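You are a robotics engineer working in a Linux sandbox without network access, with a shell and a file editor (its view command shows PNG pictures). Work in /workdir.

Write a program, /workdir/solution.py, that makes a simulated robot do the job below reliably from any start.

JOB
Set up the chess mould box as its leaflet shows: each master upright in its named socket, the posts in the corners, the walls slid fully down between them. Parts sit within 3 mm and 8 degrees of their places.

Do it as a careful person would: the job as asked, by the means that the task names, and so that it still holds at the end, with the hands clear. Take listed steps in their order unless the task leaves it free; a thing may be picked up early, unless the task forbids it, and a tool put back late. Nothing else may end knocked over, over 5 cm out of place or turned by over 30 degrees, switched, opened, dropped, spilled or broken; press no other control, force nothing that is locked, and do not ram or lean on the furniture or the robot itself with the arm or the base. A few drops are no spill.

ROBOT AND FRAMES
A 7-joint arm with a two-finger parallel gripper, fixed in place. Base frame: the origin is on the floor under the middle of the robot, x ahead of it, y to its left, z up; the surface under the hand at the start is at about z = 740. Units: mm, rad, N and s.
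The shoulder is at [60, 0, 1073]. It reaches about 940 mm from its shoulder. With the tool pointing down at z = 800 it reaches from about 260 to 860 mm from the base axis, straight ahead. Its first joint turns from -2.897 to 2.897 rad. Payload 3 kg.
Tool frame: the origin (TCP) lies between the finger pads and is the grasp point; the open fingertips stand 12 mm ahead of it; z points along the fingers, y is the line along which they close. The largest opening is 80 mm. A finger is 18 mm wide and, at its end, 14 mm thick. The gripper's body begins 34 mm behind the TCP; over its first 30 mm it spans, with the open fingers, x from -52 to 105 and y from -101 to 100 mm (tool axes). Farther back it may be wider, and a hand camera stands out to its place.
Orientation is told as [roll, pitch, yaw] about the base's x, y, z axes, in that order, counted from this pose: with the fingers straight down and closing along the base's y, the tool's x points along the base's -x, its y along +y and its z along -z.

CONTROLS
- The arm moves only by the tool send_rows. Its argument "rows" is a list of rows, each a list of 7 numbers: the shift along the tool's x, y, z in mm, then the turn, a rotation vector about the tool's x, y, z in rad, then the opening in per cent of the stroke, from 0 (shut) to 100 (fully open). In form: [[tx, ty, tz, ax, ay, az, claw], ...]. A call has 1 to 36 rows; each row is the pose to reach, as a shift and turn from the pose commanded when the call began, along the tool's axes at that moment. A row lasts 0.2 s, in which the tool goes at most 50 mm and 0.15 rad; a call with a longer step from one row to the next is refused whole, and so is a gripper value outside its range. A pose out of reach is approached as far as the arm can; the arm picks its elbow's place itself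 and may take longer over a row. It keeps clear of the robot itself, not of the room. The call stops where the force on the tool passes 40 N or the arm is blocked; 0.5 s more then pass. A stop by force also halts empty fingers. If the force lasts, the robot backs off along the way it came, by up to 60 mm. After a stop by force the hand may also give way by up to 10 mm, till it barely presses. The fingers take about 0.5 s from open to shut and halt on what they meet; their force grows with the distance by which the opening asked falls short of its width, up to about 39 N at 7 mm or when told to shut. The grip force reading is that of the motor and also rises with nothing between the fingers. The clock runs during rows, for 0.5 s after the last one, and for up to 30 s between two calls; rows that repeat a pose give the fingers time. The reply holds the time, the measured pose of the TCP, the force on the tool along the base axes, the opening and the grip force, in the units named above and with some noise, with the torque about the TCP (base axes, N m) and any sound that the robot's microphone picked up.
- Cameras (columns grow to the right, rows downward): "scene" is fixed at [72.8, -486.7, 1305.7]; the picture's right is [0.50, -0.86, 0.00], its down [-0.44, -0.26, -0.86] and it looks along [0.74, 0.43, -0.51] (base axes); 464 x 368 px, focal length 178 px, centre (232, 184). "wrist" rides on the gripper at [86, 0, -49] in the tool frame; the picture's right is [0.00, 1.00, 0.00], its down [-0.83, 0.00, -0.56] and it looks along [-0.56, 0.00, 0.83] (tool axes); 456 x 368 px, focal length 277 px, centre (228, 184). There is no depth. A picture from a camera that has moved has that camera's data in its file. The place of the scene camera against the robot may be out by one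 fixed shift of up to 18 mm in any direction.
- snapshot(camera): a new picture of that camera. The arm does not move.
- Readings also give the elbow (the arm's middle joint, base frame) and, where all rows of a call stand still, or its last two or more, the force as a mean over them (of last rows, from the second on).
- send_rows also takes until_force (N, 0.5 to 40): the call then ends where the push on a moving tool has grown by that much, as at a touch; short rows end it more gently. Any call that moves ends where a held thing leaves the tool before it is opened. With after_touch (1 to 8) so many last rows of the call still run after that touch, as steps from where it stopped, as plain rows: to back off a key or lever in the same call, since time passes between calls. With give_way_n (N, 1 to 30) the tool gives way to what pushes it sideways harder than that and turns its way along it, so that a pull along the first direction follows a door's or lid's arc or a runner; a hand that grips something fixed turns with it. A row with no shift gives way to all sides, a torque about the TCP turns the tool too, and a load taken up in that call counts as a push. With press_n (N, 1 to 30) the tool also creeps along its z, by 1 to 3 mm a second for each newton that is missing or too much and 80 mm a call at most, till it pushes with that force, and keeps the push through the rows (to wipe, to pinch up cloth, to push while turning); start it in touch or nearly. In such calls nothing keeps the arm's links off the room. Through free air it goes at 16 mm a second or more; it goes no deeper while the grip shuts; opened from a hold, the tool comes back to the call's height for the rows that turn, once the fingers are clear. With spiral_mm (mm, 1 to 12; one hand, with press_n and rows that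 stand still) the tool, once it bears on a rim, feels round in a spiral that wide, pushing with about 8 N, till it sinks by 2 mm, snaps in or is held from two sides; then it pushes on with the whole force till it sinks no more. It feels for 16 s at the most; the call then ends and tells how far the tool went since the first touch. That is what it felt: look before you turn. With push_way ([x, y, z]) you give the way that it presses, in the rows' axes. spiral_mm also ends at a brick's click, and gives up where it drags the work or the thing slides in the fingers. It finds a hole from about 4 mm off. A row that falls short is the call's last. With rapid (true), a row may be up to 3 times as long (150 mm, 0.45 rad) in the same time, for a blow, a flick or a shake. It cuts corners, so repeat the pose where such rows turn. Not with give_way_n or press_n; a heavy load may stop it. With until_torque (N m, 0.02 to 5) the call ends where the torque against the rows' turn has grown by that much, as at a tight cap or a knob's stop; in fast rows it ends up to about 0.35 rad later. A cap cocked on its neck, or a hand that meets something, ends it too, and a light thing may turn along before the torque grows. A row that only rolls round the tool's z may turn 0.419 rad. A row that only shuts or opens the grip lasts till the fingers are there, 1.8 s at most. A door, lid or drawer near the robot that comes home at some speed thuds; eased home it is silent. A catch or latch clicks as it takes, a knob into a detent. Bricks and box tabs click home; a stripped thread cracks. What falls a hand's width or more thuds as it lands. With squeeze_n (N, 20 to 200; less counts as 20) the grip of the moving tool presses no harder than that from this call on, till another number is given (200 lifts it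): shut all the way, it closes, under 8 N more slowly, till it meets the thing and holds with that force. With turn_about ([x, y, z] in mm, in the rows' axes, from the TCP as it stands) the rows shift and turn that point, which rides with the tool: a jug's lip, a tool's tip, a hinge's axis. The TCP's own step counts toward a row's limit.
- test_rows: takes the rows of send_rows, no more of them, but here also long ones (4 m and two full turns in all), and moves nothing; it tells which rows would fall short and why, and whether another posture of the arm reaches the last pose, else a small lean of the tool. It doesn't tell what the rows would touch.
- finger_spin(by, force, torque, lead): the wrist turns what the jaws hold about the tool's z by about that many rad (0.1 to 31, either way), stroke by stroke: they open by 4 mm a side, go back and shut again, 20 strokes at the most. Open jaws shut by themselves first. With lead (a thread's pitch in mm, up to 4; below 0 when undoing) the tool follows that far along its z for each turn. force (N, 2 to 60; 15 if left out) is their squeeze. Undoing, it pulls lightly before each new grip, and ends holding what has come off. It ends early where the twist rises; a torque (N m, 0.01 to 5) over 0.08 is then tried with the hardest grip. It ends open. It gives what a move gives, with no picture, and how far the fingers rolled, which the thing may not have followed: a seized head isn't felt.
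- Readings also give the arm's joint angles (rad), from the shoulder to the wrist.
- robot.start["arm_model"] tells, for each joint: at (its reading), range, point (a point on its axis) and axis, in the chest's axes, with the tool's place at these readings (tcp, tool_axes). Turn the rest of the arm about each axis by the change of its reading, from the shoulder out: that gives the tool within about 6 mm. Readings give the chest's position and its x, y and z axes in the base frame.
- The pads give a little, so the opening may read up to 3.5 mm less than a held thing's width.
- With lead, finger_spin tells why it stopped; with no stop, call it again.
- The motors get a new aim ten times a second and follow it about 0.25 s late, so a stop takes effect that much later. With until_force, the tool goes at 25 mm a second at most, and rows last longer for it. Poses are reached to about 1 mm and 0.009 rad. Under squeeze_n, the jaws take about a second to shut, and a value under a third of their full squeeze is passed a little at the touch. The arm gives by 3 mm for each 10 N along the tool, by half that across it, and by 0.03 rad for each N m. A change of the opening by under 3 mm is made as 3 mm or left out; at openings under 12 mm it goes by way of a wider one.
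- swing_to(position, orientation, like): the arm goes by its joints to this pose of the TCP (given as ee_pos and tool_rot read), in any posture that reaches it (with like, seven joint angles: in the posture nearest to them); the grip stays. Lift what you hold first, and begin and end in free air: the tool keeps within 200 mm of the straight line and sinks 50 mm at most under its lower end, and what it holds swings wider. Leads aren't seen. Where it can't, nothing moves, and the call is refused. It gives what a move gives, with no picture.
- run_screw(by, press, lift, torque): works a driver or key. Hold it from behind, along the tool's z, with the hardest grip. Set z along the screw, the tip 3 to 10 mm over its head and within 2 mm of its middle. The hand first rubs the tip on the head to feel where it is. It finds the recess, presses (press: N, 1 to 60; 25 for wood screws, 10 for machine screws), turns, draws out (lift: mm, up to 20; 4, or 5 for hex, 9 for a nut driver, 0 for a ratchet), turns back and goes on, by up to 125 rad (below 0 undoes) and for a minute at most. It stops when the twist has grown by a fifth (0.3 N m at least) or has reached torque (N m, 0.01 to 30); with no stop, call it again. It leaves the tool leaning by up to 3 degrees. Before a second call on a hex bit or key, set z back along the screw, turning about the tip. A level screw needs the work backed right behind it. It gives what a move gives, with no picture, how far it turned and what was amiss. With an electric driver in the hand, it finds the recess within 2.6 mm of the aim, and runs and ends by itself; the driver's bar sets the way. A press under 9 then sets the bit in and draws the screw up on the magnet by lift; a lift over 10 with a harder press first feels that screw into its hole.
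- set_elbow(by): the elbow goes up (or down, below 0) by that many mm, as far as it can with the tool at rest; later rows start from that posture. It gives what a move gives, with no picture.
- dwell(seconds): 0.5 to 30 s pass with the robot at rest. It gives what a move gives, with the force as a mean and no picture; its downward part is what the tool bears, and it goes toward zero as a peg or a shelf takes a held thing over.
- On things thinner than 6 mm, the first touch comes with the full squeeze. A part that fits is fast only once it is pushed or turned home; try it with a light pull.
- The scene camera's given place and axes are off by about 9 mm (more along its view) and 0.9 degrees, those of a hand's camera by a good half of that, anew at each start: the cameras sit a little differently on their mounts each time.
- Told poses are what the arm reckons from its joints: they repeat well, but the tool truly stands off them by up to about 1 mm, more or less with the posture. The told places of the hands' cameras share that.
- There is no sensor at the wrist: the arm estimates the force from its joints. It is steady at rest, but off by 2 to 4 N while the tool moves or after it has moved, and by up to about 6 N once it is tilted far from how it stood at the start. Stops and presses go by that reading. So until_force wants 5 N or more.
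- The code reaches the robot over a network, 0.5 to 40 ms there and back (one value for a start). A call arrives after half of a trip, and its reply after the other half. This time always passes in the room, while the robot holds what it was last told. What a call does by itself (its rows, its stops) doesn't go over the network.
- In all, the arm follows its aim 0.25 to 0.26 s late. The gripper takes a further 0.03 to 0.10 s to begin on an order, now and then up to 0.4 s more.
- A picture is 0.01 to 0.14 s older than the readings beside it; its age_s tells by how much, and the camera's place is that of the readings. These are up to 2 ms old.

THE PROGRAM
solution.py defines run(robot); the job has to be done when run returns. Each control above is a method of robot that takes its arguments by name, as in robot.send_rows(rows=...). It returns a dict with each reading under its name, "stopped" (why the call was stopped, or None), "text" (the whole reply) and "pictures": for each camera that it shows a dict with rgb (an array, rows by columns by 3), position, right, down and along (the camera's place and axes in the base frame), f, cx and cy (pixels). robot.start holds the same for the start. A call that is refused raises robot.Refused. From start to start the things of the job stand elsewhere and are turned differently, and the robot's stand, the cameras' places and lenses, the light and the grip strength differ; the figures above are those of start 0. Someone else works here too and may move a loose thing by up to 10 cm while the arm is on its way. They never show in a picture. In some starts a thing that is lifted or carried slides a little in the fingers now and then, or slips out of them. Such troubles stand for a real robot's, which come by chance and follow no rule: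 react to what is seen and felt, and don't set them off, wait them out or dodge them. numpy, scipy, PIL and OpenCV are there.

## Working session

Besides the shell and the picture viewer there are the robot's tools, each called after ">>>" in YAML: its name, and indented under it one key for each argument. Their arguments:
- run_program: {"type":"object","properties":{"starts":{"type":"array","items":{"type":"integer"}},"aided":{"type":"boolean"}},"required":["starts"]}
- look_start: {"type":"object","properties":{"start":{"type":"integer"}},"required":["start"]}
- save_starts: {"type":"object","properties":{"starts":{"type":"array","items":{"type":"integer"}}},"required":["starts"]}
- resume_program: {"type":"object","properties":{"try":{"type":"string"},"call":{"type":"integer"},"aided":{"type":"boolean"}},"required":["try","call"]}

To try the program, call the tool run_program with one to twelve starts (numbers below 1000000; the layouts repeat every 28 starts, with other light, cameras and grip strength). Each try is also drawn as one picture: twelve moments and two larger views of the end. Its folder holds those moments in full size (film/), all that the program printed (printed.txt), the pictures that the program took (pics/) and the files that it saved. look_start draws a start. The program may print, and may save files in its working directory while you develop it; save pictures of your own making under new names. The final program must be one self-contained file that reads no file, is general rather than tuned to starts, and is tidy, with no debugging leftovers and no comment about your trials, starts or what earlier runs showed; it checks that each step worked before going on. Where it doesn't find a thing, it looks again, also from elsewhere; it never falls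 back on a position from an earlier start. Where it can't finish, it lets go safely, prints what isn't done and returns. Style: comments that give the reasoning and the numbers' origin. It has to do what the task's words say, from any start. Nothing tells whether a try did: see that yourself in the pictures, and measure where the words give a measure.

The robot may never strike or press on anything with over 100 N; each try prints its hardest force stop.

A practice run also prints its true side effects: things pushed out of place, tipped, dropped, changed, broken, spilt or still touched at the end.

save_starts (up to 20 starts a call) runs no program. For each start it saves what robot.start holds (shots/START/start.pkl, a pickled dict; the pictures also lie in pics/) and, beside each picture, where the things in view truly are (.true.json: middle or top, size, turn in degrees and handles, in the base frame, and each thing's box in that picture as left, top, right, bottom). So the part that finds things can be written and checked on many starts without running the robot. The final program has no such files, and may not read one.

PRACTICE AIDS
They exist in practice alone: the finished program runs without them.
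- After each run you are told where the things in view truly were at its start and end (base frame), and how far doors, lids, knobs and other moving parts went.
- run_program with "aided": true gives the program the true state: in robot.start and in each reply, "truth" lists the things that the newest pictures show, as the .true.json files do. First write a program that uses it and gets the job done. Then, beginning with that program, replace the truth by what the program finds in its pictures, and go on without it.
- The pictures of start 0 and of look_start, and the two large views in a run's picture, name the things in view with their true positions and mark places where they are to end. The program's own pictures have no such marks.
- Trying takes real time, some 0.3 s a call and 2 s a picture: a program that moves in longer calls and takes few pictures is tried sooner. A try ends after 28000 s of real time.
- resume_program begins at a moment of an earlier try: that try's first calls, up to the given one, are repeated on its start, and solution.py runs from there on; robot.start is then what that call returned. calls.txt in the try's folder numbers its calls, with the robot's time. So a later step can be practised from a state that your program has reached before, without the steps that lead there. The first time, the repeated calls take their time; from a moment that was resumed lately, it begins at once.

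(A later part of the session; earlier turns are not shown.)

```bash
cd /workdir && cat src/25_search.py src/30_arm.py src/40_plan.py
```

```text
# Each material runs from its shaded to its lit colour: log red/green, log blue/green and log
# brightness, all against the base's grey, which takes out the camera's cast and gain. The
# first number is the spread in hue. The posts are metal and mirror the wood.
BACKGROUNDS = [(0.025, (0.23, -0.33, -0.3), (0.17, -0.31, 0.3), (0.13, -0.27, 0.75)),      # board
               (0.03, (-0.05, -0.16, -0.4), (-0.08, -0.13, 0.1), (-0.08, -0.12, 0.35)),    # table
               (0.03, (0.03, -0.04, -1.0), (0.02, -0.02, -0.4), (0.0, 0.0, 0.0)),          # base
               (0.04, (0.22, -0.24, -0.8), (0.3, -0.3, -0.4), (0.3, -0.38, 0.1))]          # racks and cleats
PLASTIC = (0.07, (0.44, -0.48, -0.4), (0.48, -0.58, 0.0), (0.35, -0.42, 0.3))
COLOURS = {'long': PLASTIC, 'short': PLASTIC,
           'post': (0.035, (0.09, -0.15, -0.6), (0.11, -0.19, 0.1), (0.09, -0.17, 0.45), (0.02, -0.03, 0.4)),
           'king': (0.035, (0.14, -0.21, -0.05), (0.05, -0.1, 0.55), (0.02, -0.06, 1.05)),
           'pawn': (0.03, (0.11, -0.16, -0.3), (0.03, -0.04, 0.15), (0.0, 0.01, 0.4), (0.0, 0.01, 0.65)),
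           'queen': (0.08, (0.5, -0.13, -0.65), (0.77, -0.14, 0.0), (0.6, -0.07, 0.35)),
           'bishop': (0.05, (-0.04, 0.09, -0.5), (-0.19, 0.29, 0.0), (-0.25, 0.34, 0.45)),
           'rook': (0.07, (-0.16, -0.31, -0.55), (-0.42, -0.36, 0.0), (-0.37, -0.32, 0.4)),
           'knight': (0.07, (0.25, -0.38, -0.45), (0.32, -0.58, -0.2), (0.24, -0.85, 0.2), (0.17, -0.87, 0.6))}


class Palette:
    """Tells, pixel by pixel, how much more a colour is like a part's than like any background's."""
    LOW, STEP, CELLS = np.array([-0.7, -1.2, -1.1]), np.array([0.02, 0.02, 0.1]), (85, 85, 24)

    def __init__(self, view, base):
        x, y = np.meshgrid(np.arange(-60.0, 60, 3), np.arange(-70.0, 70, 3))
        self.grey = np.median(sample(view.rgb, view.project(base(np.c_[x.ravel(), y.ravel(), 0 * x.ravel()]))), 0)
        cells = self.LOW + self.STEP * np.indices(self.CELLS).reshape(3, -1).T

        def likeness(spread, *colours):
            line = np.vstack([np.linspace(a, b, 6) for a, b in zip(colours, colours[1:])])
            return np.max([(1 + (((cells - c) / [spread, spread, 0.12]) ** 2).sum(1) / 6) ** -4.5 for c in line], 0)

        rest = np.max([likeness(*colour) for colour in BACKGROUNDS], 0) + 0.01
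        own = {kind: likeness(*colour) for kind, colour in COLOURS.items()}
        vivid = np.max([own[kind] for kind in ('long', 'queen', 'rook', 'knight')], 0)
        # The walls are translucent, and take on some of the colour behind them.
        self.tables = {kind: (like / (like + rest + vivid * (vivid > like) * (kind not in WALLS))).astype(np.float32)
                       for kind, like in own.items()}

    def sort(self, rgb):
        r, g, b = np.log((cv2.GaussianBlur(rgb, (0, 0), 0.8) + 10) / (self.grey + 10)).transpose(2, 0, 1)
        index = np.rint((np.dstack([r - g, b - g, (r + g + b) / 3]) - self.LOW) / self.STEP).astype(int)
        cell = np.ravel_multi_index(tuple(index.transpose(2, 0, 1)), self.CELLS, mode='clip')
        return {kind: table[cell] for kind, table in self.tables.items()}


# Directions spread evenly over the sphere, about 12 degrees apart.
_z, _a = np.linspace(-0.997, 0.997, 300), np.arange(300) * np.pi * (3 - 5 ** 0.5)
DIRECTIONS = np.c_[np.sqrt(1 - _z ** 2) * np.cos(_a), np.sqrt(1 - _z ** 2) * np.sin(_a), _z]


@functools.lru_cache(maxsize=None)
def silhouettes(kind):
    """For each direction, points just inside and just outside the silhouette, from the part's middle."""
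    found = []
    for direction in DIRECTIONS:
        right = unit(np.cross(UP, direction))
        lower = np.cross(-direction, right)
        view = View(dict(position=300 * direction, right=right, down=lower, along=-direction,
                         f=300, cx=0, cy=0, rgb=0))
        points, normals = outline(view, [piece - HEIGHT[kind] / 2 * UP for piece in SHAPES[kind]], 2.0)
        pick = np.linspace(0, len(points) - 1, 40).astype(int)
        points, normals = points[pick], normals[pick] @ [right, lower]
        found.append([points - 2 * normals, points + 2.5 * normals])
    return np.array(found, np.float32)


def coverage(kind, middles, rotations, views, images):
    """For many poses at once: how well the part's colour fills the silhouette and stops at it."""
    total = 0
    for view, image in zip(views, images):
        toward = np.einsum('nij,ni->nj', rotations, view.camera.p - middles)
        points = silhouettes(kind)[(toward @ DIRECTIONS.T).argmax(1)].reshape(len(middles), -1, 3)
        values = sample(image, view.project(points @ rotations.transpose(0, 2, 1) + middles[:, None]))
        total = total + values[:, :40].mean(1) - 0.7 * values[:, 40:].mean(1)
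    return total / len(views)


def colour_evidence(kind, views, others):
    """Per picture: above zero where it shows the part's colour, and zero where something known is."""
    return [np.where(view.nearest(others) < 1e4, 0, view.looks_like[kind] - 0.25).astype(np.float32) for view in views]


def anneal(kind, middles, rotations, twists, views, images):
    """Keeps the best poses and shakes them ever less. Gives a few distinct ones, the best first."""
    rng = np.random.default_rng(0)
    for size in (5, 4, 3, 2.5, 2, 1.5, 1, 0.7, 0):
        blurred = [cv2.GaussianBlur(image, (0, 0), 0.3 + 0.4 * size) for image in images]
        best = np.argsort(-coverage(kind, middles, rotations, views, blurred))[:200]
        noise = size * rng.normal(size=(1600, twists.shape[1])) @ twists.T
        noise[:200] = 0
        middles = np.tile(middles[best], (8, 1)) + noise[:, :3]
        rotations = Rotation.from_rotvec(noise[:, 3:]).as_matrix() @ np.tile(rotations[best], (8, 1, 1))
    poses = []
    for middle, R in zip(middles[:200], rotations):
        pose = Pose(middle - HEIGHT[kind] / 2 * R[:, 2], R)
        if len(poses) < 4 and all(np.linalg.norm(pose.p - other.p) > 8 for other in poses):
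            poses.append(pose)
    return poses


def search(kind, views, images, around, radius, upright):
    """Likely poses of a part within the radius, standing or in any attitude."""
    rng = np.random.default_rng(0)
    x, y = np.mgrid[-radius:radius:4, -radius:radius:4].reshape(2, -1) + np.reshape(around[:2], (2, 1))
    x, y = x[x < LEAFLET_X + 20], y[x < LEAFLET_X + 20]
    heights = [HEIGHT[kind] / 2] if upright else [3, 10, 18, 27, 38, 50]
    middles = np.vstack([np.c_[x, y, ground(x, y) + height] for height in heights])
    blurred = [cv2.GaussianBlur(image, (0, 0), 6 if kind in WALLS else 2) for image in images]
    evidence = sum(sample(image, view.project(middles)) for view, image in zip(views, blurred))
    middles = middles[np.argsort(-evidence)[:400 if kind in SOCKETS else 1200]]
    count = 24000 if kind in WALLS or not upright else 4000
    middles = middles[rng.integers(len(middles), size=count)]
    turns = rng.uniform(0, 360, (count, 3))
    # Most things that have fallen stand or lie; some lean.
    turns[:, 1] = 0 if upright else np.choose(rng.integers(4, size=count), [0, 90, 95, turns[:, 1] / 2.6])
    if kind in WALLS:
        turns[:, 2] = 90 * (turns[:, 2] < 300)
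    twists = ways([0.7, 0.7, 0], [0, 0, 2]) if upright else ways([0.7, 0.7, 0.4], [2, 2, 2])
    return anneal(kind, middles, Rotation.from_euler('ZYZ', turns, degrees=True).as_matrix(), twists, views, images)


def best_fit(kind, poses, views, twists, others, windows=(5, 3, 2)):
    return max((fit(kind, pose, views, twists, windows, others) for pose in poses), key=lambda result: result[1])


def foot_shift(kind, pose, view, window, others):
    """The hand's camera sees a held wall edge-on, so all that shows sharply is where its foot ends. Gives the
    shift along the wall that brings the model's foot to that edge; None if there is none within the window."""
    toward = np.sign((view.camera.p - pose.p) @ pose.R[:, 0]) * pose.R[:, 0]
    points = pose([(0, y, 0) for y in np.linspace(-1.4, 1.4, 5)]) + CORNERS[kind][:, 0].max() * toward
    uv = view.project(points)
    step = view.project(points + toward) - uv
    offset, merit = nearest_edges(view, uv, unit(step), window, kind)
    hidden = sample(view.nearest(others), uv) < view.depth(points) - 3
    if hidden.any() or np.median(merit) < 0.15 or np.ptp(offset) > 2:
        return None
    return toward * np.median(offset) / np.linalg.norm(step[2])


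def pose_in_hand(kind, expected, view, others):
    """Where a held part is, and its share. One picture can't tell a shift along the line of sight, so the
    plainest account is kept unless another is clearly better: it sits still, it slid down, or it swung."""
    nearest, tool = view.nearest(others), view.tool
    sliding = ways([0, 0.4, 1], [0.3, 1.0 * (kind in WALLS), 0.3], tool.R)

    def support(pose, window=2):                # a sum, for a slid post agrees everywhere but at its ends
        return (agreement(pose, [view], [match_edges(view, kind, pose, window, nearest)], window) - 0.5).sum()

    def refined(poses, window, twists):
        poses = sorted(poses, key=lambda pose: -support(pose, window))[:4]
        fits = [fit(kind, pose, [view], twists, (window + 2, 3, 2, 2), others, tool.p) for pose in poses]
        return max(fits, key=lambda result: support(result[0]))

    def swung(pose, *degrees):
        return pose.nudged([0, 0, 0, *tool.R @ np.radians(degrees)], tool.p)

    still = refined([expected], 2, sliding)
    floor = ground(*(still[0].p + box((-25, 25), (-25, 25), (0,))).T[:2]).min() or (SOCKET_Z if kind in SOCKETS else HOLE_Z)
    depths = np.arange(0.5, np.clip(still[0].p[2] - floor + 2, 1, 40), 1.5)
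    accounts = [refined([still[0].shifted(-depth * UP) for depth in depths], 2, sliding)]
    if kind in WALLS:
        accounts.append(refined([swung(expected, 0, swing, 0) for swing in range(-30, 31, 2)], 2, sliding))
    pose, share = max(accounts, key=lambda account: support(account[0]))
    if support(pose) < support(still[0]) + (5 if kind in WALLS else 10):
        pose, share = still
    if share < 0.6 or kind == 'post' and share < 0.7 or kind in WALLS and share < 0.8:
        # It swings easily between the pads; across them it only gives when it is pushed against something.
        swings = [(0, swing, 0) for swing in range(-45, 46, 3)] + list(itertools.product((-8, -4, 4, 8), (-6, 0, 6), (0,)))
        both = refined([swung(expected.shifted(-depth * UP), *swing) for depth in depths[::2] for swing in swings],
                       5, ways([2, 0.6, 3], [2, 3, 0.3], tool.R))
        if both[1] > max(share + 0.15, 0.6):
            return both
    return pose, share


def spin_of_cross(pose, views):
    """The king turned so that its cross runs along the pictures' edges. Each picture may be a pixel off."""
    shifts = np.mgrid[-1.5:1.6:0.5, -1.5:1.6:0.5].reshape(2, -1).T[:, None]

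    def agreement(view, pose):
        points, normals = outline(view, [pose(piece) for piece in CROSS], 1.0)
        uv = view.project(points) + shifts
        across, along = (((sample(view.rgb, uv + 0.8 * way) - sample(view.rgb, uv - 0.8 * way)) ** 2).sum(2)
                         for way in (normals, normals[:, ::-1] * [1, -1]))
        return ((across - along) / (across + along + 100)).mean(1).max()
    return max((spun(pose, spin) for spin in range(0, 180, 2)), key=lambda pose: sum(agreement(view, pose) for view in views))


# ------------------------------------------------------------------------------ moving

class Trouble(Exception):
    """A step did not go as planned; the program looks again and replans."""


class Dropped(Trouble):
    """The part has left the fingers."""


class Arm:
    """Sends the tool to poses given in the working frame."""
    SHOULDER = np.array([60.0, 0.0, 1073.0])

    def __init__(self, robot):
        self.robot, self.frame, self.correction = robot, Pose(), Pose()
        self.read(robot.start)
        self.aim, self.claw = self.measured, self.opening
        self.mounts = []                                # where each picture put the camera on the hand

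    def read(self, reply):
        self.measured = Pose(reply['ee_pos'], Rotation.from_euler('xyz', reply['tool_rot']).as_matrix() @ down())
        self.opening = reply['opening']
        self.askew = abs(reply['joint angles'][2]) > 1.2        # rad by which the elbow has wandered to the side

    @property
    def tool(self):
        return self.frame * self.aim

    def bearing(self, tool):
        """The direction from the shoulder to the wrist, as a yaw in the working frame."""
        return heading(tool([0, 0, -207]) - self.frame(self.SHOULDER))

    def yaw(self, tool):
        """The tool's yaw, counted so that the last joint's dead zone is never crossed."""
        return wrapped(heading(tool.R[:, 1]) - 90, self.bearing(tool) + 42)

    def spans(self, places, R):
        """Above zero where the arm can hold the tool like this without stretching out, straightening its wrist
        or reaching the last joint's stops. A wrist that passes through straight flips over and then sticks.
        From the arm's model: the wrist lies 207 mm behind the TCP and 88 mm to its side, the two links are 327
        and 393 mm long, the forearm's axis dips 12 degrees under the line from the elbow to the wrist, and the
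        last joint turns the tool from -119 to 209 degrees."""
        flange = places - 207 * R[:, 2] - self.frame(self.SHOULDER)
        aside, bends = np.cross(np.cross(flange, UP), R[:, 2]), []
        for _ in range(2):                      # the wrist's side depends on the forearm, and that on the wrist
            wrist = flange + 88 * unit(aside)
            outward, length = unit(wrist * [1, 1, 0]), np.linalg.norm(wrist, axis=-1, keepdims=True)
            dip = (np.arccos(np.clip((length ** 2 + 393 ** 2 - 327 ** 2) / (2 * 393 * length), -1, 1))
                   - np.arcsin(wrist[..., 2:] / length) + np.radians(12))
            x, y, _ = ((np.cos(dip) * outward - np.sin(dip) * UP) @ R).T
            aside = -np.array([x, y]).T @ R[:, :2].T
            bends.append(np.degrees(0.6 * abs(np.cross(UP, outward) @ R[:, 2])
                                    - (np.sin(dip) * outward + np.cos(dip) * UP) @ R[:, 2]))
        yaw = wrapped(heading(R[:, 1]) - 90 - heading(flange.T).T, 42)
        roll = wrapped(heading([-x, -y]).T, yaw)
        return np.min([700 - length[..., 0], length[..., 0] - 280, np.min(bends, 0) - 10,
                       157 - abs(yaw - 42), 157 - abs(roll - 42)], 0)

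    def reaches(self, tool):
        return self.spans(tool.p, tool.R) > 0

    def swing(self, a, b):
        """How far the tool turns and leans from one pose to the other."""
        return abs(self.yaw(b) - self.yaw(a)) + angle(turn('z', -self.yaw(a)) @ a.R, turn('z', -self.yaw(b)) @ b.R)

    def between(self, a, b, share):
        yaws = self.yaw(a), self.yaw(b)
        first, last = turn('z', -yaws[0]) @ a.R, turn('z', -yaws[1]) @ b.R
        lean = Rotation.from_rotvec(share * Rotation.from_matrix(last @ first.T).as_rotvec()).as_matrix() @ first
        return Pose(a.p + share * (b.p - a.p), turn('z', yaws[0] + share * (yaws[1] - yaws[0])) @ lean)

    def send(self, poses, **how):
        """One call. Tells whether it ended early at a touch; any other stop is a Trouble."""
        rows = []
        for pose in poses:
            step = self.tool.inv() * pose
            rows.append([*step.p.tolist(), *Rotation.from_matrix(step.R).as_rotvec().tolist(), min(self.claw / 0.8, 100)])
        reply = self.robot.send_rows(rows=rows, **how)
        self.read(reply)
        stop = reply['stopped'] or ''
        if 'lies on the row' in stop:                   # a touch leaves the aim where the tool got to
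            row = int(re.search(r'row (\d+)', stop).group(1))
            a, b = ([self.tool] + poses)[row - 1:row + 1]
            share = (self.frame(self.measured.p) - a.p) @ (b.p - a.p) / max((b.p - a.p) @ (b.p - a.p), 1e-6)
            self.aim = self.frame.inv() * self.between(a, b, np.clip(share, 0, 1))
        else:
            self.aim = self.measured if stop or 'press_n' in how else self.frame.inv() * poses[-1]
        # Rows count from the aim, which is never told. Its estimate is drawn toward the readings at
        # rest: slowly as a rule, since single readings are 0.5 mm off it, and at once after a stop.
        off = self.measured.p - self.aim.p
        short = np.linalg.norm(off) > 10 or angle(self.measured.R, self.aim.R) > 3
        if short:
            self.aim = self.measured
        elif not stop and poses[-1] is poses[-2]:
            twist = Rotation.from_matrix(self.measured.R @ self.aim.R.T).as_rotvec()
            self.aim = self.aim.nudged([*np.where(abs(off) > 1.2, off, 0.3 * off), *0.2 * twist], self.aim.p)
        if 'left the tool' in stop:
            raise Dropped('the part slipped out of the fingers')
        if 'press_n' in how or 'as much as was asked' in stop:
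            return True
        if stop or short:
            raise Trouble(stop or 'the arm fell short')
        return False

    def move(self, goal, speed=200.0, guard=None):
        """A straight move that ends at rest. With a guard in N, tells whether it touched something."""
        start = self.tool
        count = int(max(np.linalg.norm(goal.p - start.p) / (0.2 * speed), self.swing(start, goal) / min(7, speed / 8))) + 1
        poses = [self.between(start, goal, (k + 1) / count) for k in range(count)]
        how = {'until_force': guard} if guard else {}
        while len(poses) > 24:                          # keeps each call's turn under half a circle
            if self.send(poses[:20], **how):
                return True
            del poses[:20]
        return self.send(poses + [goal] * 2, **how)

    def ease(self, goal, speed=40.0):
        """A guarded move on which nothing should be met. It is repeated if the aim turns out to be off."""
        for _ in range(2):
            if self.move(goal, speed, guard=9):
                self.move(self.tool.shifted(-3 * unit(goal.p - self.tool.p)), 20)
                raise Trouble('something was in the way')
            if np.linalg.norm(goal.p - self.tool.p) < 1:
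                return

    def raise_elbow(self):
        """The elbow wanders a little with every round trip, and in the end a joint would reach its stop."""
        self.read(self.robot.set_elbow(by=200))
        self.aim = self.measured

    def grip(self, opening):
        self.claw = float(opening)
        self.send([self.tool] * 3)

    def look(self):
        """The camera's told place is steadier than the TCP's, so it is used to tell where the tool is. It may
        differ from the data sheet's by some millimetres, which the mean of all readings shows."""
        picture = self.robot.snapshot(camera='wrist')['pictures']['wrist']
        self.mounts.append(self.measured.inv()(picture['position']))
        return View(picture, self.frame, self.correction, self.opening, Pose(np.mean(self.mounts, 0), MOUNT.R))


# ---------------------------------------------------------------------------- planning

def skin(x, y, z, step=6.0):
    """Points on the faces of a box."""
    axes = [np.linspace(a, b, int(np.ceil((b - a) / step)) + 1) for a, b in (x, y, z)]
    grid = np.stack(np.meshgrid(*axes), -1).reshape(-1, 3)
    return grid[((grid == [x[0], y[0], z[0]]) | (grid == [x[1], y[1], z[1]])).any(1)]


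# The hand in the tool's frame: its body, the box behind it, the camera and the wrist.
HAND = np.vstack([skin((-32, 32), (-101, 101), (-64, -34)), skin((-53, -32), (-20, 20), (-80, -38)),
                  skin((70, 112), (-15, 15), (-70, -41)), skin((-55, 55), (-55, 55), (-260, -95), 14)])
SKINS = {kind: points[::3] if kind in SOCKETS else skin(*zip(points.min(0), points.max(0)))
         for kind, points in CORNERS.items()}


def finger_points(opening):
    finger = np.vstack([skin((-9, 9), (0, 14), (-9, 12), 4), skin((-11, 11), (14, 27), (-22, -20))])
    finger[:, 1] += opening / 2
    return np.vstack([finger, finger * [1, -1, 1]])


def hand_points(opening):
    return np.vstack([HAND, finger_points(opening)])


def spread(cost, sources):
    """On a grid: each cell's least cost from the nearest source cell, and the cell before it on that way."""
    number, links = np.arange(cost.size).reshape(cost.shape), []
    for step in ((0, 1), (1, 0), (1, 1), (1, -1)):
        both = np.isfinite(cost + np.roll(cost, np.negative(step), (0, 1)))
        both[-1] = both[:, 0] = both[:, -1] = False
        links.append((cost[both] * np.hypot(*step), number[both], number[both] + step[0] * cost.shape[1] + step[1]))
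    length, a, b = map(np.concatenate, zip(*links))
    graph = sparse.csr_matrix((length, (a, b)), (cost.size,) * 2)
    return dijkstra(graph, False, number[sources], True, min_only=True)[:2]


def corners(free, before, cell):
    """The way back from a cell to the source, pulled straight; the source itself is left out."""
    path = [cell]
    while before[path[-1]] >= 0:
        path.append(before[path[-1]])
    path, kept = np.array(np.unravel_index(path, free.shape)).T, [0]
    room = ndimage.distance_transform_edt(free)

    def shortcut(a, b):
        line = np.rint(np.linspace(path[a], path[b], 150)).astype(int)
        return b == a + 1 or room[tuple(line.T)].min() >= min(2, room[tuple(path[a:b + 1].T)].min())

    while kept[-1] < len(path) - 1:
        kept.append(next(b for b in range(len(path) - 1, kept[-1], -1) if shortcut(kept[-1], b)))
    return [Relief.CORNER + 2 * Relief.CELL * path[k] for k in kept[:-1]]


class Relief:
    """The height of everything that is known, widened by a safety margin."""
    CORNER, CELL, SIZE = np.array([-480.0, -640.0]), 2.0, (480, 640)

    def __init__(self, pieces, margin):
        x, y = self.grid(1)
        height = np.maximum(ground(x, y), TABLE_Z + (x - LEAFLET_X) * 2.4).astype(np.float32)
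        fittings = [box((-88, 88), (-114, 114), (CLEAT_Z,))]
        fittings += [box((-32, 32), (rack - 13, rack + 13), (CLEAT_Z,)) for rack in RACKS_Y]
        for piece in fittings + pieces:
            layer = np.full(self.SIZE, TABLE_Z, np.float32)
            cv2.fillConvexPoly(layer, cv2.convexHull(self.cells(piece)[:, ::-1].copy()), float(piece[:, 2].max()))
            height = np.maximum(height, layer)
        size = 2 * int(round(margin / self.CELL)) + 1
        self.height = cv2.dilate(height, cv2.getStructuringElement(cv2.MORPH_ELLIPSE, (size, size)))

    def grid(self, step):
        return self.CORNER[:, None, None] + self.CELL * np.indices(self.SIZE)[:, ::step, ::step]

    def cells(self, points):
        return np.clip(np.rint((points[:, :2] - self.CORNER) / self.CELL), 0, np.array(self.SIZE) - 1).astype(np.int32)

    def clearance(self, points):
        return (points[:, 2] - self.height[tuple(self.cells(points).T)]).min()

    def floor(self, points):
        """On a grid twice as coarse: how high the origin of these points must be for all to be clear."""
        lowest = {}
        for cell, z in zip(map(tuple, np.rint(points[:, :2] / self.CELL).astype(int)), points[:, 2]):
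            if z < 130:                                 # nothing on the board is that tall
                lowest[cell] = min(z, lowest.get(cell, z))
        padded = np.pad(self.height, 160, mode='edge')
        floor = np.full((self.SIZE[0] // 2, self.SIZE[1] // 2), -1e3, np.float32)
        for (i, j), z in lowest.items():
            np.maximum(floor, padded[160 + i::2, 160 + j::2][:floor.shape[0], :floor.shape[1]] - np.float32(z), out=floor)
        return floor

    def route(self, arm, points, start, goal, gap):
        """Tool poses that take the hand and its load from the start to over the goal. They go round tall things
        rather than over them and stay only the gap above the rest, so that a part which slips has not far to fall.
        Any turn is made on the spot. None if there is no way."""
        count = int(arm.swing(start, goal) / 8) + 1
        turns = [arm.between(start, goal, k / count).R for k in range(count + 1)]
        floors = [self.floor(points @ R.T) + gap for R in turns]
        places = np.dstack([*self.grid(2), np.full(floors[0].shape, max(start.p[2], goal.p[2]))])
        for floor, R in zip(floors, turns):
            floor[arm.spans(places, R) < -5] = 1e3
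        ends = [tuple(self.cells(tool.p[None])[0] // 2) for tool in (start, goal)]
        least = max(floors[0][ends[0]], floors[-1][ends[1]], goal.p[2])
        for level in least + np.array([0.1, 6, 12, 20, 30, 45, 60, 80, 100, 130] * int(least < 300)):
            frees = floors[0] <= level, floors[-1] <= level
            costs = [np.where(free, 1 + 3 / ndimage.distance_transform_edt(free).clip(1), np.inf)    # keeps off things
                     for free in frees]
            (out, back), (rest, onward) = map(spread, costs, ends)
            total = np.where(np.max(floors, 0).ravel() <= level, 1.01 * out + rest, np.inf)
            if np.isfinite(total.min()):
                first = [start.p[:2]] + corners(frees[0], back, total.argmin())[::-1]
                second = corners(frees[1], onward, total.argmin()) + [goal.p[:2]]
                turning = [Pose([*first[-1], 0], R) for R in turns[::5] + turns[-1:]]
                return (self.legs(first, start.R, floors[0], level)
                        + [pose.shifted(np.max(floors, 0).flat[total.argmin()] * UP) for pose in turning]
                        + self.legs(second, goal.R, floors[-1], level))
        return None

    def legs(self, corners, R, floor, level):
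        """The path in level stretches of up to 60 mm, each as low as it can be."""
        poses = []
        for a, b in zip(corners, corners[1:]):
            stops = np.linspace(a, b, int(np.linalg.norm(b - a) / 60) + 2)
            for leg in zip(stops, stops[1:]):
                height = min(level, floor[tuple(self.cells(np.linspace(*leg, 30)).T // 2)].max())
                poses += [Pose([*xy, height], R) for xy in leg]
        return poses
```

```bash
cd /workdir && cat src/50_kit.py
```

```text
# ---------------------------------------------------------------- keeping track of the kit

FOUND = 0.6             # true fits score 0.65 to 0.95, the best fits to a wrong place about 0.5
FREE = ways([3, 3, 2], [6, 6, 12])
# Vivid colours are the hardest to mistake, and a piece of a long wall would pass for a short one.
PLAINEST_FIRST = ('queen', 'bishop', 'rook', 'knight', 'king', 'pawn', 'post', 'long', 'short')

# Every part's place on the base, in the leaflet's order. The far ones of a kind go in first.
STEPS = ([(kind, Pose([*xy, SOCKET_Z])) for kind, xy in SOCKETS.items()]
         + [('post', Pose([a * POST_X, b * POST_Y, HOLE_Z])) for a in (1, -1) for b in (-1, 1)]
         + [('long', Pose([a * POST_X, 0, 0], turn('z', 90))) for a in (1, -1)]
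         + [('short', Pose([0, b * POST_Y, 0])) for b in (-1, 1)])


def equivalents(kind, pose):
    """The poses in which the part looks the same."""
    step = {'knight': 360, 'king': 180, 'long': 180, 'short': 180, 'post': 90}.get(kind, 10)
    return [spun(pose, spin) for spin in range(0, 360, step)]


def stood_up(pose, axis=None):
    """The pose turned about its foot by the least that makes it, or the given direction, upright."""
    return Pose(pose.p, Rotation.align_vectors([UP], [pose.R[:, 2] if axis is None else axis])[0].as_matrix() @ pose.R)


def upside_down(kind, pose):
    return pose * Pose(HEIGHT[kind] * UP, turn('x', 180))


def levelled(kind, pose):
    """The pose set squarely on the ground, on its foot or, for a post or a wall, on the nearest of its faces."""
    axes = pose.R.T[2:] if kind in SOCKETS else np.vstack([pose.R.T, -pose.R.T])
    middle = pose([0, 0, HEIGHT[kind] / 2])
    R = stood_up(pose, axes[axes[:, 2].argmax()]).R
    pose = Pose(middle - HEIGHT[kind] / 2 * R[:, 2], R)
    return pose.shifted((ground(*middle[:2]) - pose(CORNERS[kind])[:, 2].min()) * UP)


def in_slots(kind, pose):
    return kind in WALLS and any(kind == name and np.linalg.norm(pose.p - goal.p) < 4 and pose.tilt < 5
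                                 for name, goal in STEPS)


def resting_ways(kind, pose):
    """How a part can differ from this pose and still rest on the ground. A wall also rocks in its rack,
    but hardly moves in its slots, and the turn of a standing king is left to Kit.read_cross."""
    if in_slots(kind, pose):
        return ways([0.2, 0.2, 0.2], 0)
    along = unit(pose.R[:, 0] * [1, 1, 0]) if pose.tilt < 45 else np.array([1.0, 0, 0])
    twists = ways([3, 3, 0], [3 * (kind in WALLS and pose.tilt < 45), 0, 8], np.c_[along, np.cross(UP, along), UP])
    return twists[:, :2] if kind == 'king' and pose.tilt < 5 else twists


class Part:
    def __init__(self, kind):
        self.kind, self.pose, self.last_seen = kind, None, None
        self.failed = []                        # the hand's orientations in grips that came to nothing

    def at(self, pose):
        if self.kind in WALLS + ('post',) and pose.tilt > 100:      # these look the same upside down
            pose = upside_down(self.kind, pose)
        self.pose, self.last_seen = pose, pose.p


class Kit:
    """What is known of the board and its parts, and the looking that keeps it up to date."""

    def __init__(self, robot, arm):
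        self.robot, self.arm, self.palette, self.base = robot, arm, None, Pose()
        self.parts = [Part(kind) for kind, _ in STEPS]
        self.top = None                         # the height of the base's top face over the floor, once it is felt

    def pieces(self, but=None):
        return [part.pose(piece) for part in self.parts if part.pose and part is not but for piece in SOLIDS[part.kind]]

    def look(self):
        view = self.arm.look()
        if self.palette:
            view.looks_like = self.palette.sort(view.rgb)
        return view

    def headroom(self, tool):
        """How far the hand is above the height at which it can travel: 24 mm over the posts or anything taller."""
        tops = [part.pose(CORNERS[part.kind])[:, 2].max() for part in self.parts if part.pose]
        return tool(hand_points(80))[:, 2].min() - max(tops + [POST_TOP_Z]) - 24

    def above(self, tool):
        return tool.shifted(max(-self.headroom(tool), 0) * UP)

    def rise(self, speed=80):
        """Takes the empty hand straight up to where it can travel."""
        if self.headroom(self.arm.tool) < -1:
            self.arm.move(self.above(self.arm.tool), speed)

    def travel(self, tool):
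        """Moves the empty hand. If its wrist would straighten on the way, or its elbow has to be
        put right, it goes by way of an upright pose over the base."""
        arm = self.arm
        self.rise()
        way = [arm.between(arm.tool, tool, share) for share in np.linspace(0.1, 0.9, 9)]
        if arm.askew or min(arm.spans(pose.p, pose.R) for pose in way) < -5:
            via = Pose([-40, 0, 220], down())
            for end in (arm.tool, tool):
                arm.move(Pose(via.p, down(arm.bearing(via) + arm.yaw(end) - arm.bearing(end))))
            if arm.askew:
                arm.raise_elbow()
        arm.move(tool)

    def hover(self, tool, opening):
        """Brings the empty hand over this pose, setting its opening on the way."""
        self.rise()
        self.arm.claw = opening
        self.travel(self.above(tool))

    def stations(self, point, angles, distance):
        """Tool poses from which the camera is trained on the point, one for each (yaw, roll) that allows it."""
        relief, found = Relief([], 10), []
        for yaw, roll in angles:
            for stretch, lean in ((1, 0), (1, 12), (1.2, 12), (1.2, 22), (1.5, 25)):
                R = turn('z', yaw) @ turn('x', roll) @ down(0, lean)
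                tool = Pose(point - R @ MOUNT([0, 0, distance * stretch]), R)
                if self.arm.reaches(tool) and relief.clearance(tool(hand_points(80))) > 0 and self.headroom(tool) > -2:
                    found.append(tool)
                    break
        return found

    def views_of(self, point, angles=((0, 0), (70, 0), (-70, 0)), distance=320):
        views = []
        for tool in self.stations(np.array(point, float), angles, distance):
            self.travel(tool)
            views.append(self.look())
        return views

    def find_board(self):
        """Finds the board roughly with the scene camera, then exactly with the hand's, which this calibrates."""
        arm = self.arm
        arm.frame, arm.correction, self.base = Pose(), Pose(), Pose()
        for bearing in (None, 0, 50, -50):
            # The base's top is 25 mm over the table, and the task puts that at about 740 mm.
            guess = Pose([550, 0, 740 - TABLE_Z])
            if bearing is None:
                view = View(self.robot.snapshot(camera='scene')['pictures']['scene'])
            else:                                       # the hand's own camera, from high up
                arm.move(Pose(turn('z', bearing) @ [400, 0, 1200], down(bearing)))
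                view = arm.look()
            score, board = match_plan(view, guess, range(-90, 91, 5), 700, 7, (160, 410))
            if score > 0.4:
                arm.frame = board.inv()
                if self.calibrate():
                    return
                arm.frame = Pose()
        raise Trouble('the mould base was not found')

    def calibrate(self):
        arm = self.arm
        for view in self.views_of([0, 0, 0], [(0, 0)], 420):
            _, board = match_plan(view, Pose(), range(-8, 9, 2), 70, 4, (160, 250))
            arm.frame = board.inv() * arm.frame
        # Turning the hand shows the camera's sideways offset, rolling it the offset along the tool, and
        # plain shifts to the board's two ends show its twist.
        close = self.views_of([0, 0, 0], [(80, 0), (0, 25), (0, -25), (-80, 0)], 260)
        far = self.views_of([0, -200, 0], [(0, 0)], 330) + self.views_of([0, 200, 0], [(0, 0)], 330)
        result = calibrate(close, close + far, Pose(), 8)
        if result:
            self.top = self.top or self.feel_top(result[0])
            result = calibrate(close, close + far, Pose(arm.frame([0, 0, self.top]) * UP), 1e-3)
        if result:
            base, arm.correction = result
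            self.palette = self.palette or Palette(close[0], base)
            arm.frame = base.inv() * arm.frame
        return bool(result)

    def feel_top(self, base):
        """The pictures tell the base's height only to about 3 mm, so the shut fingers touch it between its sockets."""
        arm, tool = self.arm, base * Pose([0, 23, 12], down())
        self.hover(tool, 0)
        touched = arm.move(tool.shifted(8 * UP), 25, guard=9) or arm.move(tool.shifted(-8 * UP), 10, guard=7)
        felt, seen = arm.measured.p[2] - 12, arm.frame.inv()(base.p)[2]
        self.rise()
        arm.grip(80)
        return felt if touched and abs(felt - seen) < 7 else seen

    def check_base(self, view):
        """Refits the base, which has some play in its cleats. Tells whether the picture shows it clearly there."""
        base, share = fit('base', self.base, [view], ways([1, 1, 0], [0, 0, 0.2]), (5, 3, 2), self.pieces(), np.zeros(3))
        if share > 0.4:
            for part in filter(None, [self.placed(*step) for step in STEPS]):
                part.at(base * self.base.inv() * part.pose)
            self.base = base
        return share > 0.4

    def sees(self, part, views):
        """How many of the views show most of the part, were it where it is thought to be."""
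        points, others = part.pose(SKINS[part.kind]), self.pieces(part)
        return sum(np.mean(sample(view.nearest(others), view.project(points)) > view.depth(points).clip(1)) > 0.6
                   for view in views)

    def refit(self, part, views, least=FOUND, windows=(6, 4, 2, 2)):
        """Fits a part near its known pose. Tells whether it is there. One picture gives no depth,
        except for a fallen wall that is so near that it fills the picture."""
        askew = part.pose.tilt > 5 and abs(part.pose.R[2]).max() < 0.99999
        twists = FREE if askew and len(views) > 1 else resting_ways(part.kind, part.pose)
        if part.kind in WALLS and abs(unit(views[0].camera.p - part.pose.p) @ part.pose.R[:, 1]) > 0.3:
            if views[0].depth(part.pose([0, 0, HEIGHT[part.kind] / 2])) < 130:
                twists, windows = FREE, (24, 12, 6, 3, 2)
        if in_slots(part.kind, part.pose):              # its ends are hidden, and other walls show through it
            least, windows = 0.45, (2, 2)
        pose, share = fit(part.kind, part.pose, views, twists, windows, self.pieces(part))
        if share > least:
            part.at(pose)
        return share > least

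    def read_cross(self, king):
        """The king's turn shows only in its small cross, which takes close pictures."""
        views = self.views_of(king.pose([0, 0, 55]), ((0, 0), (60, 0), (-60, 0)), 165)
        if views and self.refit(king, views):
            king.at(spin_of_cross(king.pose, views))

    def settle(self, part, pose, views):
        """Fits a likely pose closely: resting squarely if it about does, and freely otherwise."""
        kind, others = part.kind, self.pieces(part)
        # The turn about its own axis changes these parts' outlines little, so several are tried.
        spins = {'knight': range(0, 360, 30), 'post': range(0, 90, 15)}.get(kind, [0])
        pose, share = best_fit(kind, [spun(pose, spin) for spin in spins], views, FREE, others)
        rest = levelled(kind, pose)
        if angle(rest.R, pose.R) < 9:
            for name, goal in STEPS:
                if name == kind and pose.tilt < 9 and np.linalg.norm((goal.p - rest.p)[:2]) < 2.5:
                    rest = Pose([*rest.p[:2], goal.p[2]], rest.R)
            poses = [spun(rest, spin) for spin in (spins if pose.tilt < 9 else [0])]
            resting = best_fit(kind, poses, views, resting_ways(kind, rest), others)
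            if resting[1] > share - 0.06:
                return resting
        return pose, share

    def seek(self, part, views, around, radius):
        """Searches the pictures for a part whose place is not known."""
        kind, others, best = part.kind, self.pieces(part), (None, FOUND)
        images = colour_evidence(kind, views, others)

        def is_new(pose):
            """Not a part that is printed on the leaflet, nor a piece of a wall that is known already."""
            fresh = [sample(image, view.project(pose(SKINS[kind]))) > 0 for view, image in zip(views, images)]
            return pose.p[0] < LEAFLET_X + 10 and (kind not in WALLS or np.mean(fresh) > 0.15)

        for upright in (True, False):
            for pose in search(kind, views, images, around, radius, upright):
                pose, share = fit(kind, pose, views, FREE, (5, 3), others)
                if share > 0.7 * best[1] and is_new(pose):
                    best = max(best, self.settle(part, pose, views), key=lambda result: result[1])
            if best[1] > 0.72:
                break
        pose = best[0]
        if pose and kind == 'post' and pose.tilt > 80 and part.last_seen is not None:
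            # A post's ends look alike, but it topples away from where its foot came down.
            pose = min(pose, upside_down('post', pose), key=lambda pose: np.linalg.norm(pose.p - part.last_seen))
        if pose:
            part.at(pose)

    def survey(self, around, kinds=SHAPES):
        """Looks at a place from three sides, checks the parts known there and searches it for missing ones."""
        views = self.views_of([*around[:2], 10])
        # Parts that were lost before are sought first, as they may be what hides the others.
        order = sorted(self.parts, key=lambda part: (bool(part.pose), PLAINEST_FIRST.index(part.kind)))
        for part in self.parts:
            if part.pose and self.sees(part, views) > 1:
                before, placed = part.pose, part not in self.loose()
                if not self.refit(part, views, 0.45 if placed else FOUND):
                    part.pose = None
                elif placed and np.linalg.norm(part.pose.p - before.p) < 4 and angle(part.pose.R, before.R) < 12:
                    part.pose = before          # it was checked from nearer when it was put there
        kinds = set(kinds)
        for part in order:
            if part.kind in kinds and not part.pose:
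                self.seek(part, views, around, 170)
                if not part.pose:
                    kinds.remove(part.kind)
                elif part.kind == 'king' and part.pose.tilt < 5:
                    self.read_cross(part)
        return views

    def take_stock(self):
        """The first look at all parts: the walls in the racks, the others wherever they stand."""
        views = self.views_of([0, np.mean(RACKS_Y), 15], [(-70, 0), (0, 0)], 330)
        for y in RACKS_Y:
            fits = [(*fit(kind, Pose([0, y, BOARD_Z]), views, ways([4, 1, 0], [3, 0, 1]), (9, 6, 3, 2)), kind) for kind in WALLS]
            pose, share, kind = max(fits, key=lambda result: result[1])
            for part in [part for part in self.parts if part.kind == kind and not part.pose][:share > FOUND]:
                part.at(pose)
        views = self.survey([0, 235], list(SOCKETS) + ['post'])
        for part in self.parts:                         # with all known, those that overlap come apart
            if part.pose and part.kind in ('post', 'knight'):
                part.at(self.settle(part, part.pose, views)[0])
        self.find_missing()

    def find_missing(self):
        """Looks for lost parts where they were last seen, then all over the board and round it."""
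        places = [part.last_seen for part in self.parts if not part.pose and part.last_seen is not None]
        places += [(x, y) for x in (20, -170) for y in (0, 230, -230, 420, -420)]
        for place in places:
            if not all(part.pose for part in self.parts):
                self.survey(place)

    def recover(self, around):
        """After a mishap: is the board where it was, and where is everything now?"""
        views = self.views_of([0, 0, 0], [(0, 0)])
        if not self.check_base(views[0]) or np.linalg.norm(self.base.p) > 3:
            self.find_board()
        self.survey(around)
        self.find_missing()

    def placed(self, kind, goal):
        """The part that is in this place, if any."""
        for part in self.parts:
            if part.kind == kind and part.pose and np.linalg.norm(part.pose.p - self.base(goal.p)) < 2.8:
                if min(angle(part.pose.R, same.R) for same in equivalents(kind, self.base * goal)) < 6:
                    return part
        return None

    def loose(self):
        in_place = [self.placed(*step) for step in STEPS]
        return [part for part in self.parts if part.pose and part not in in_place]
```

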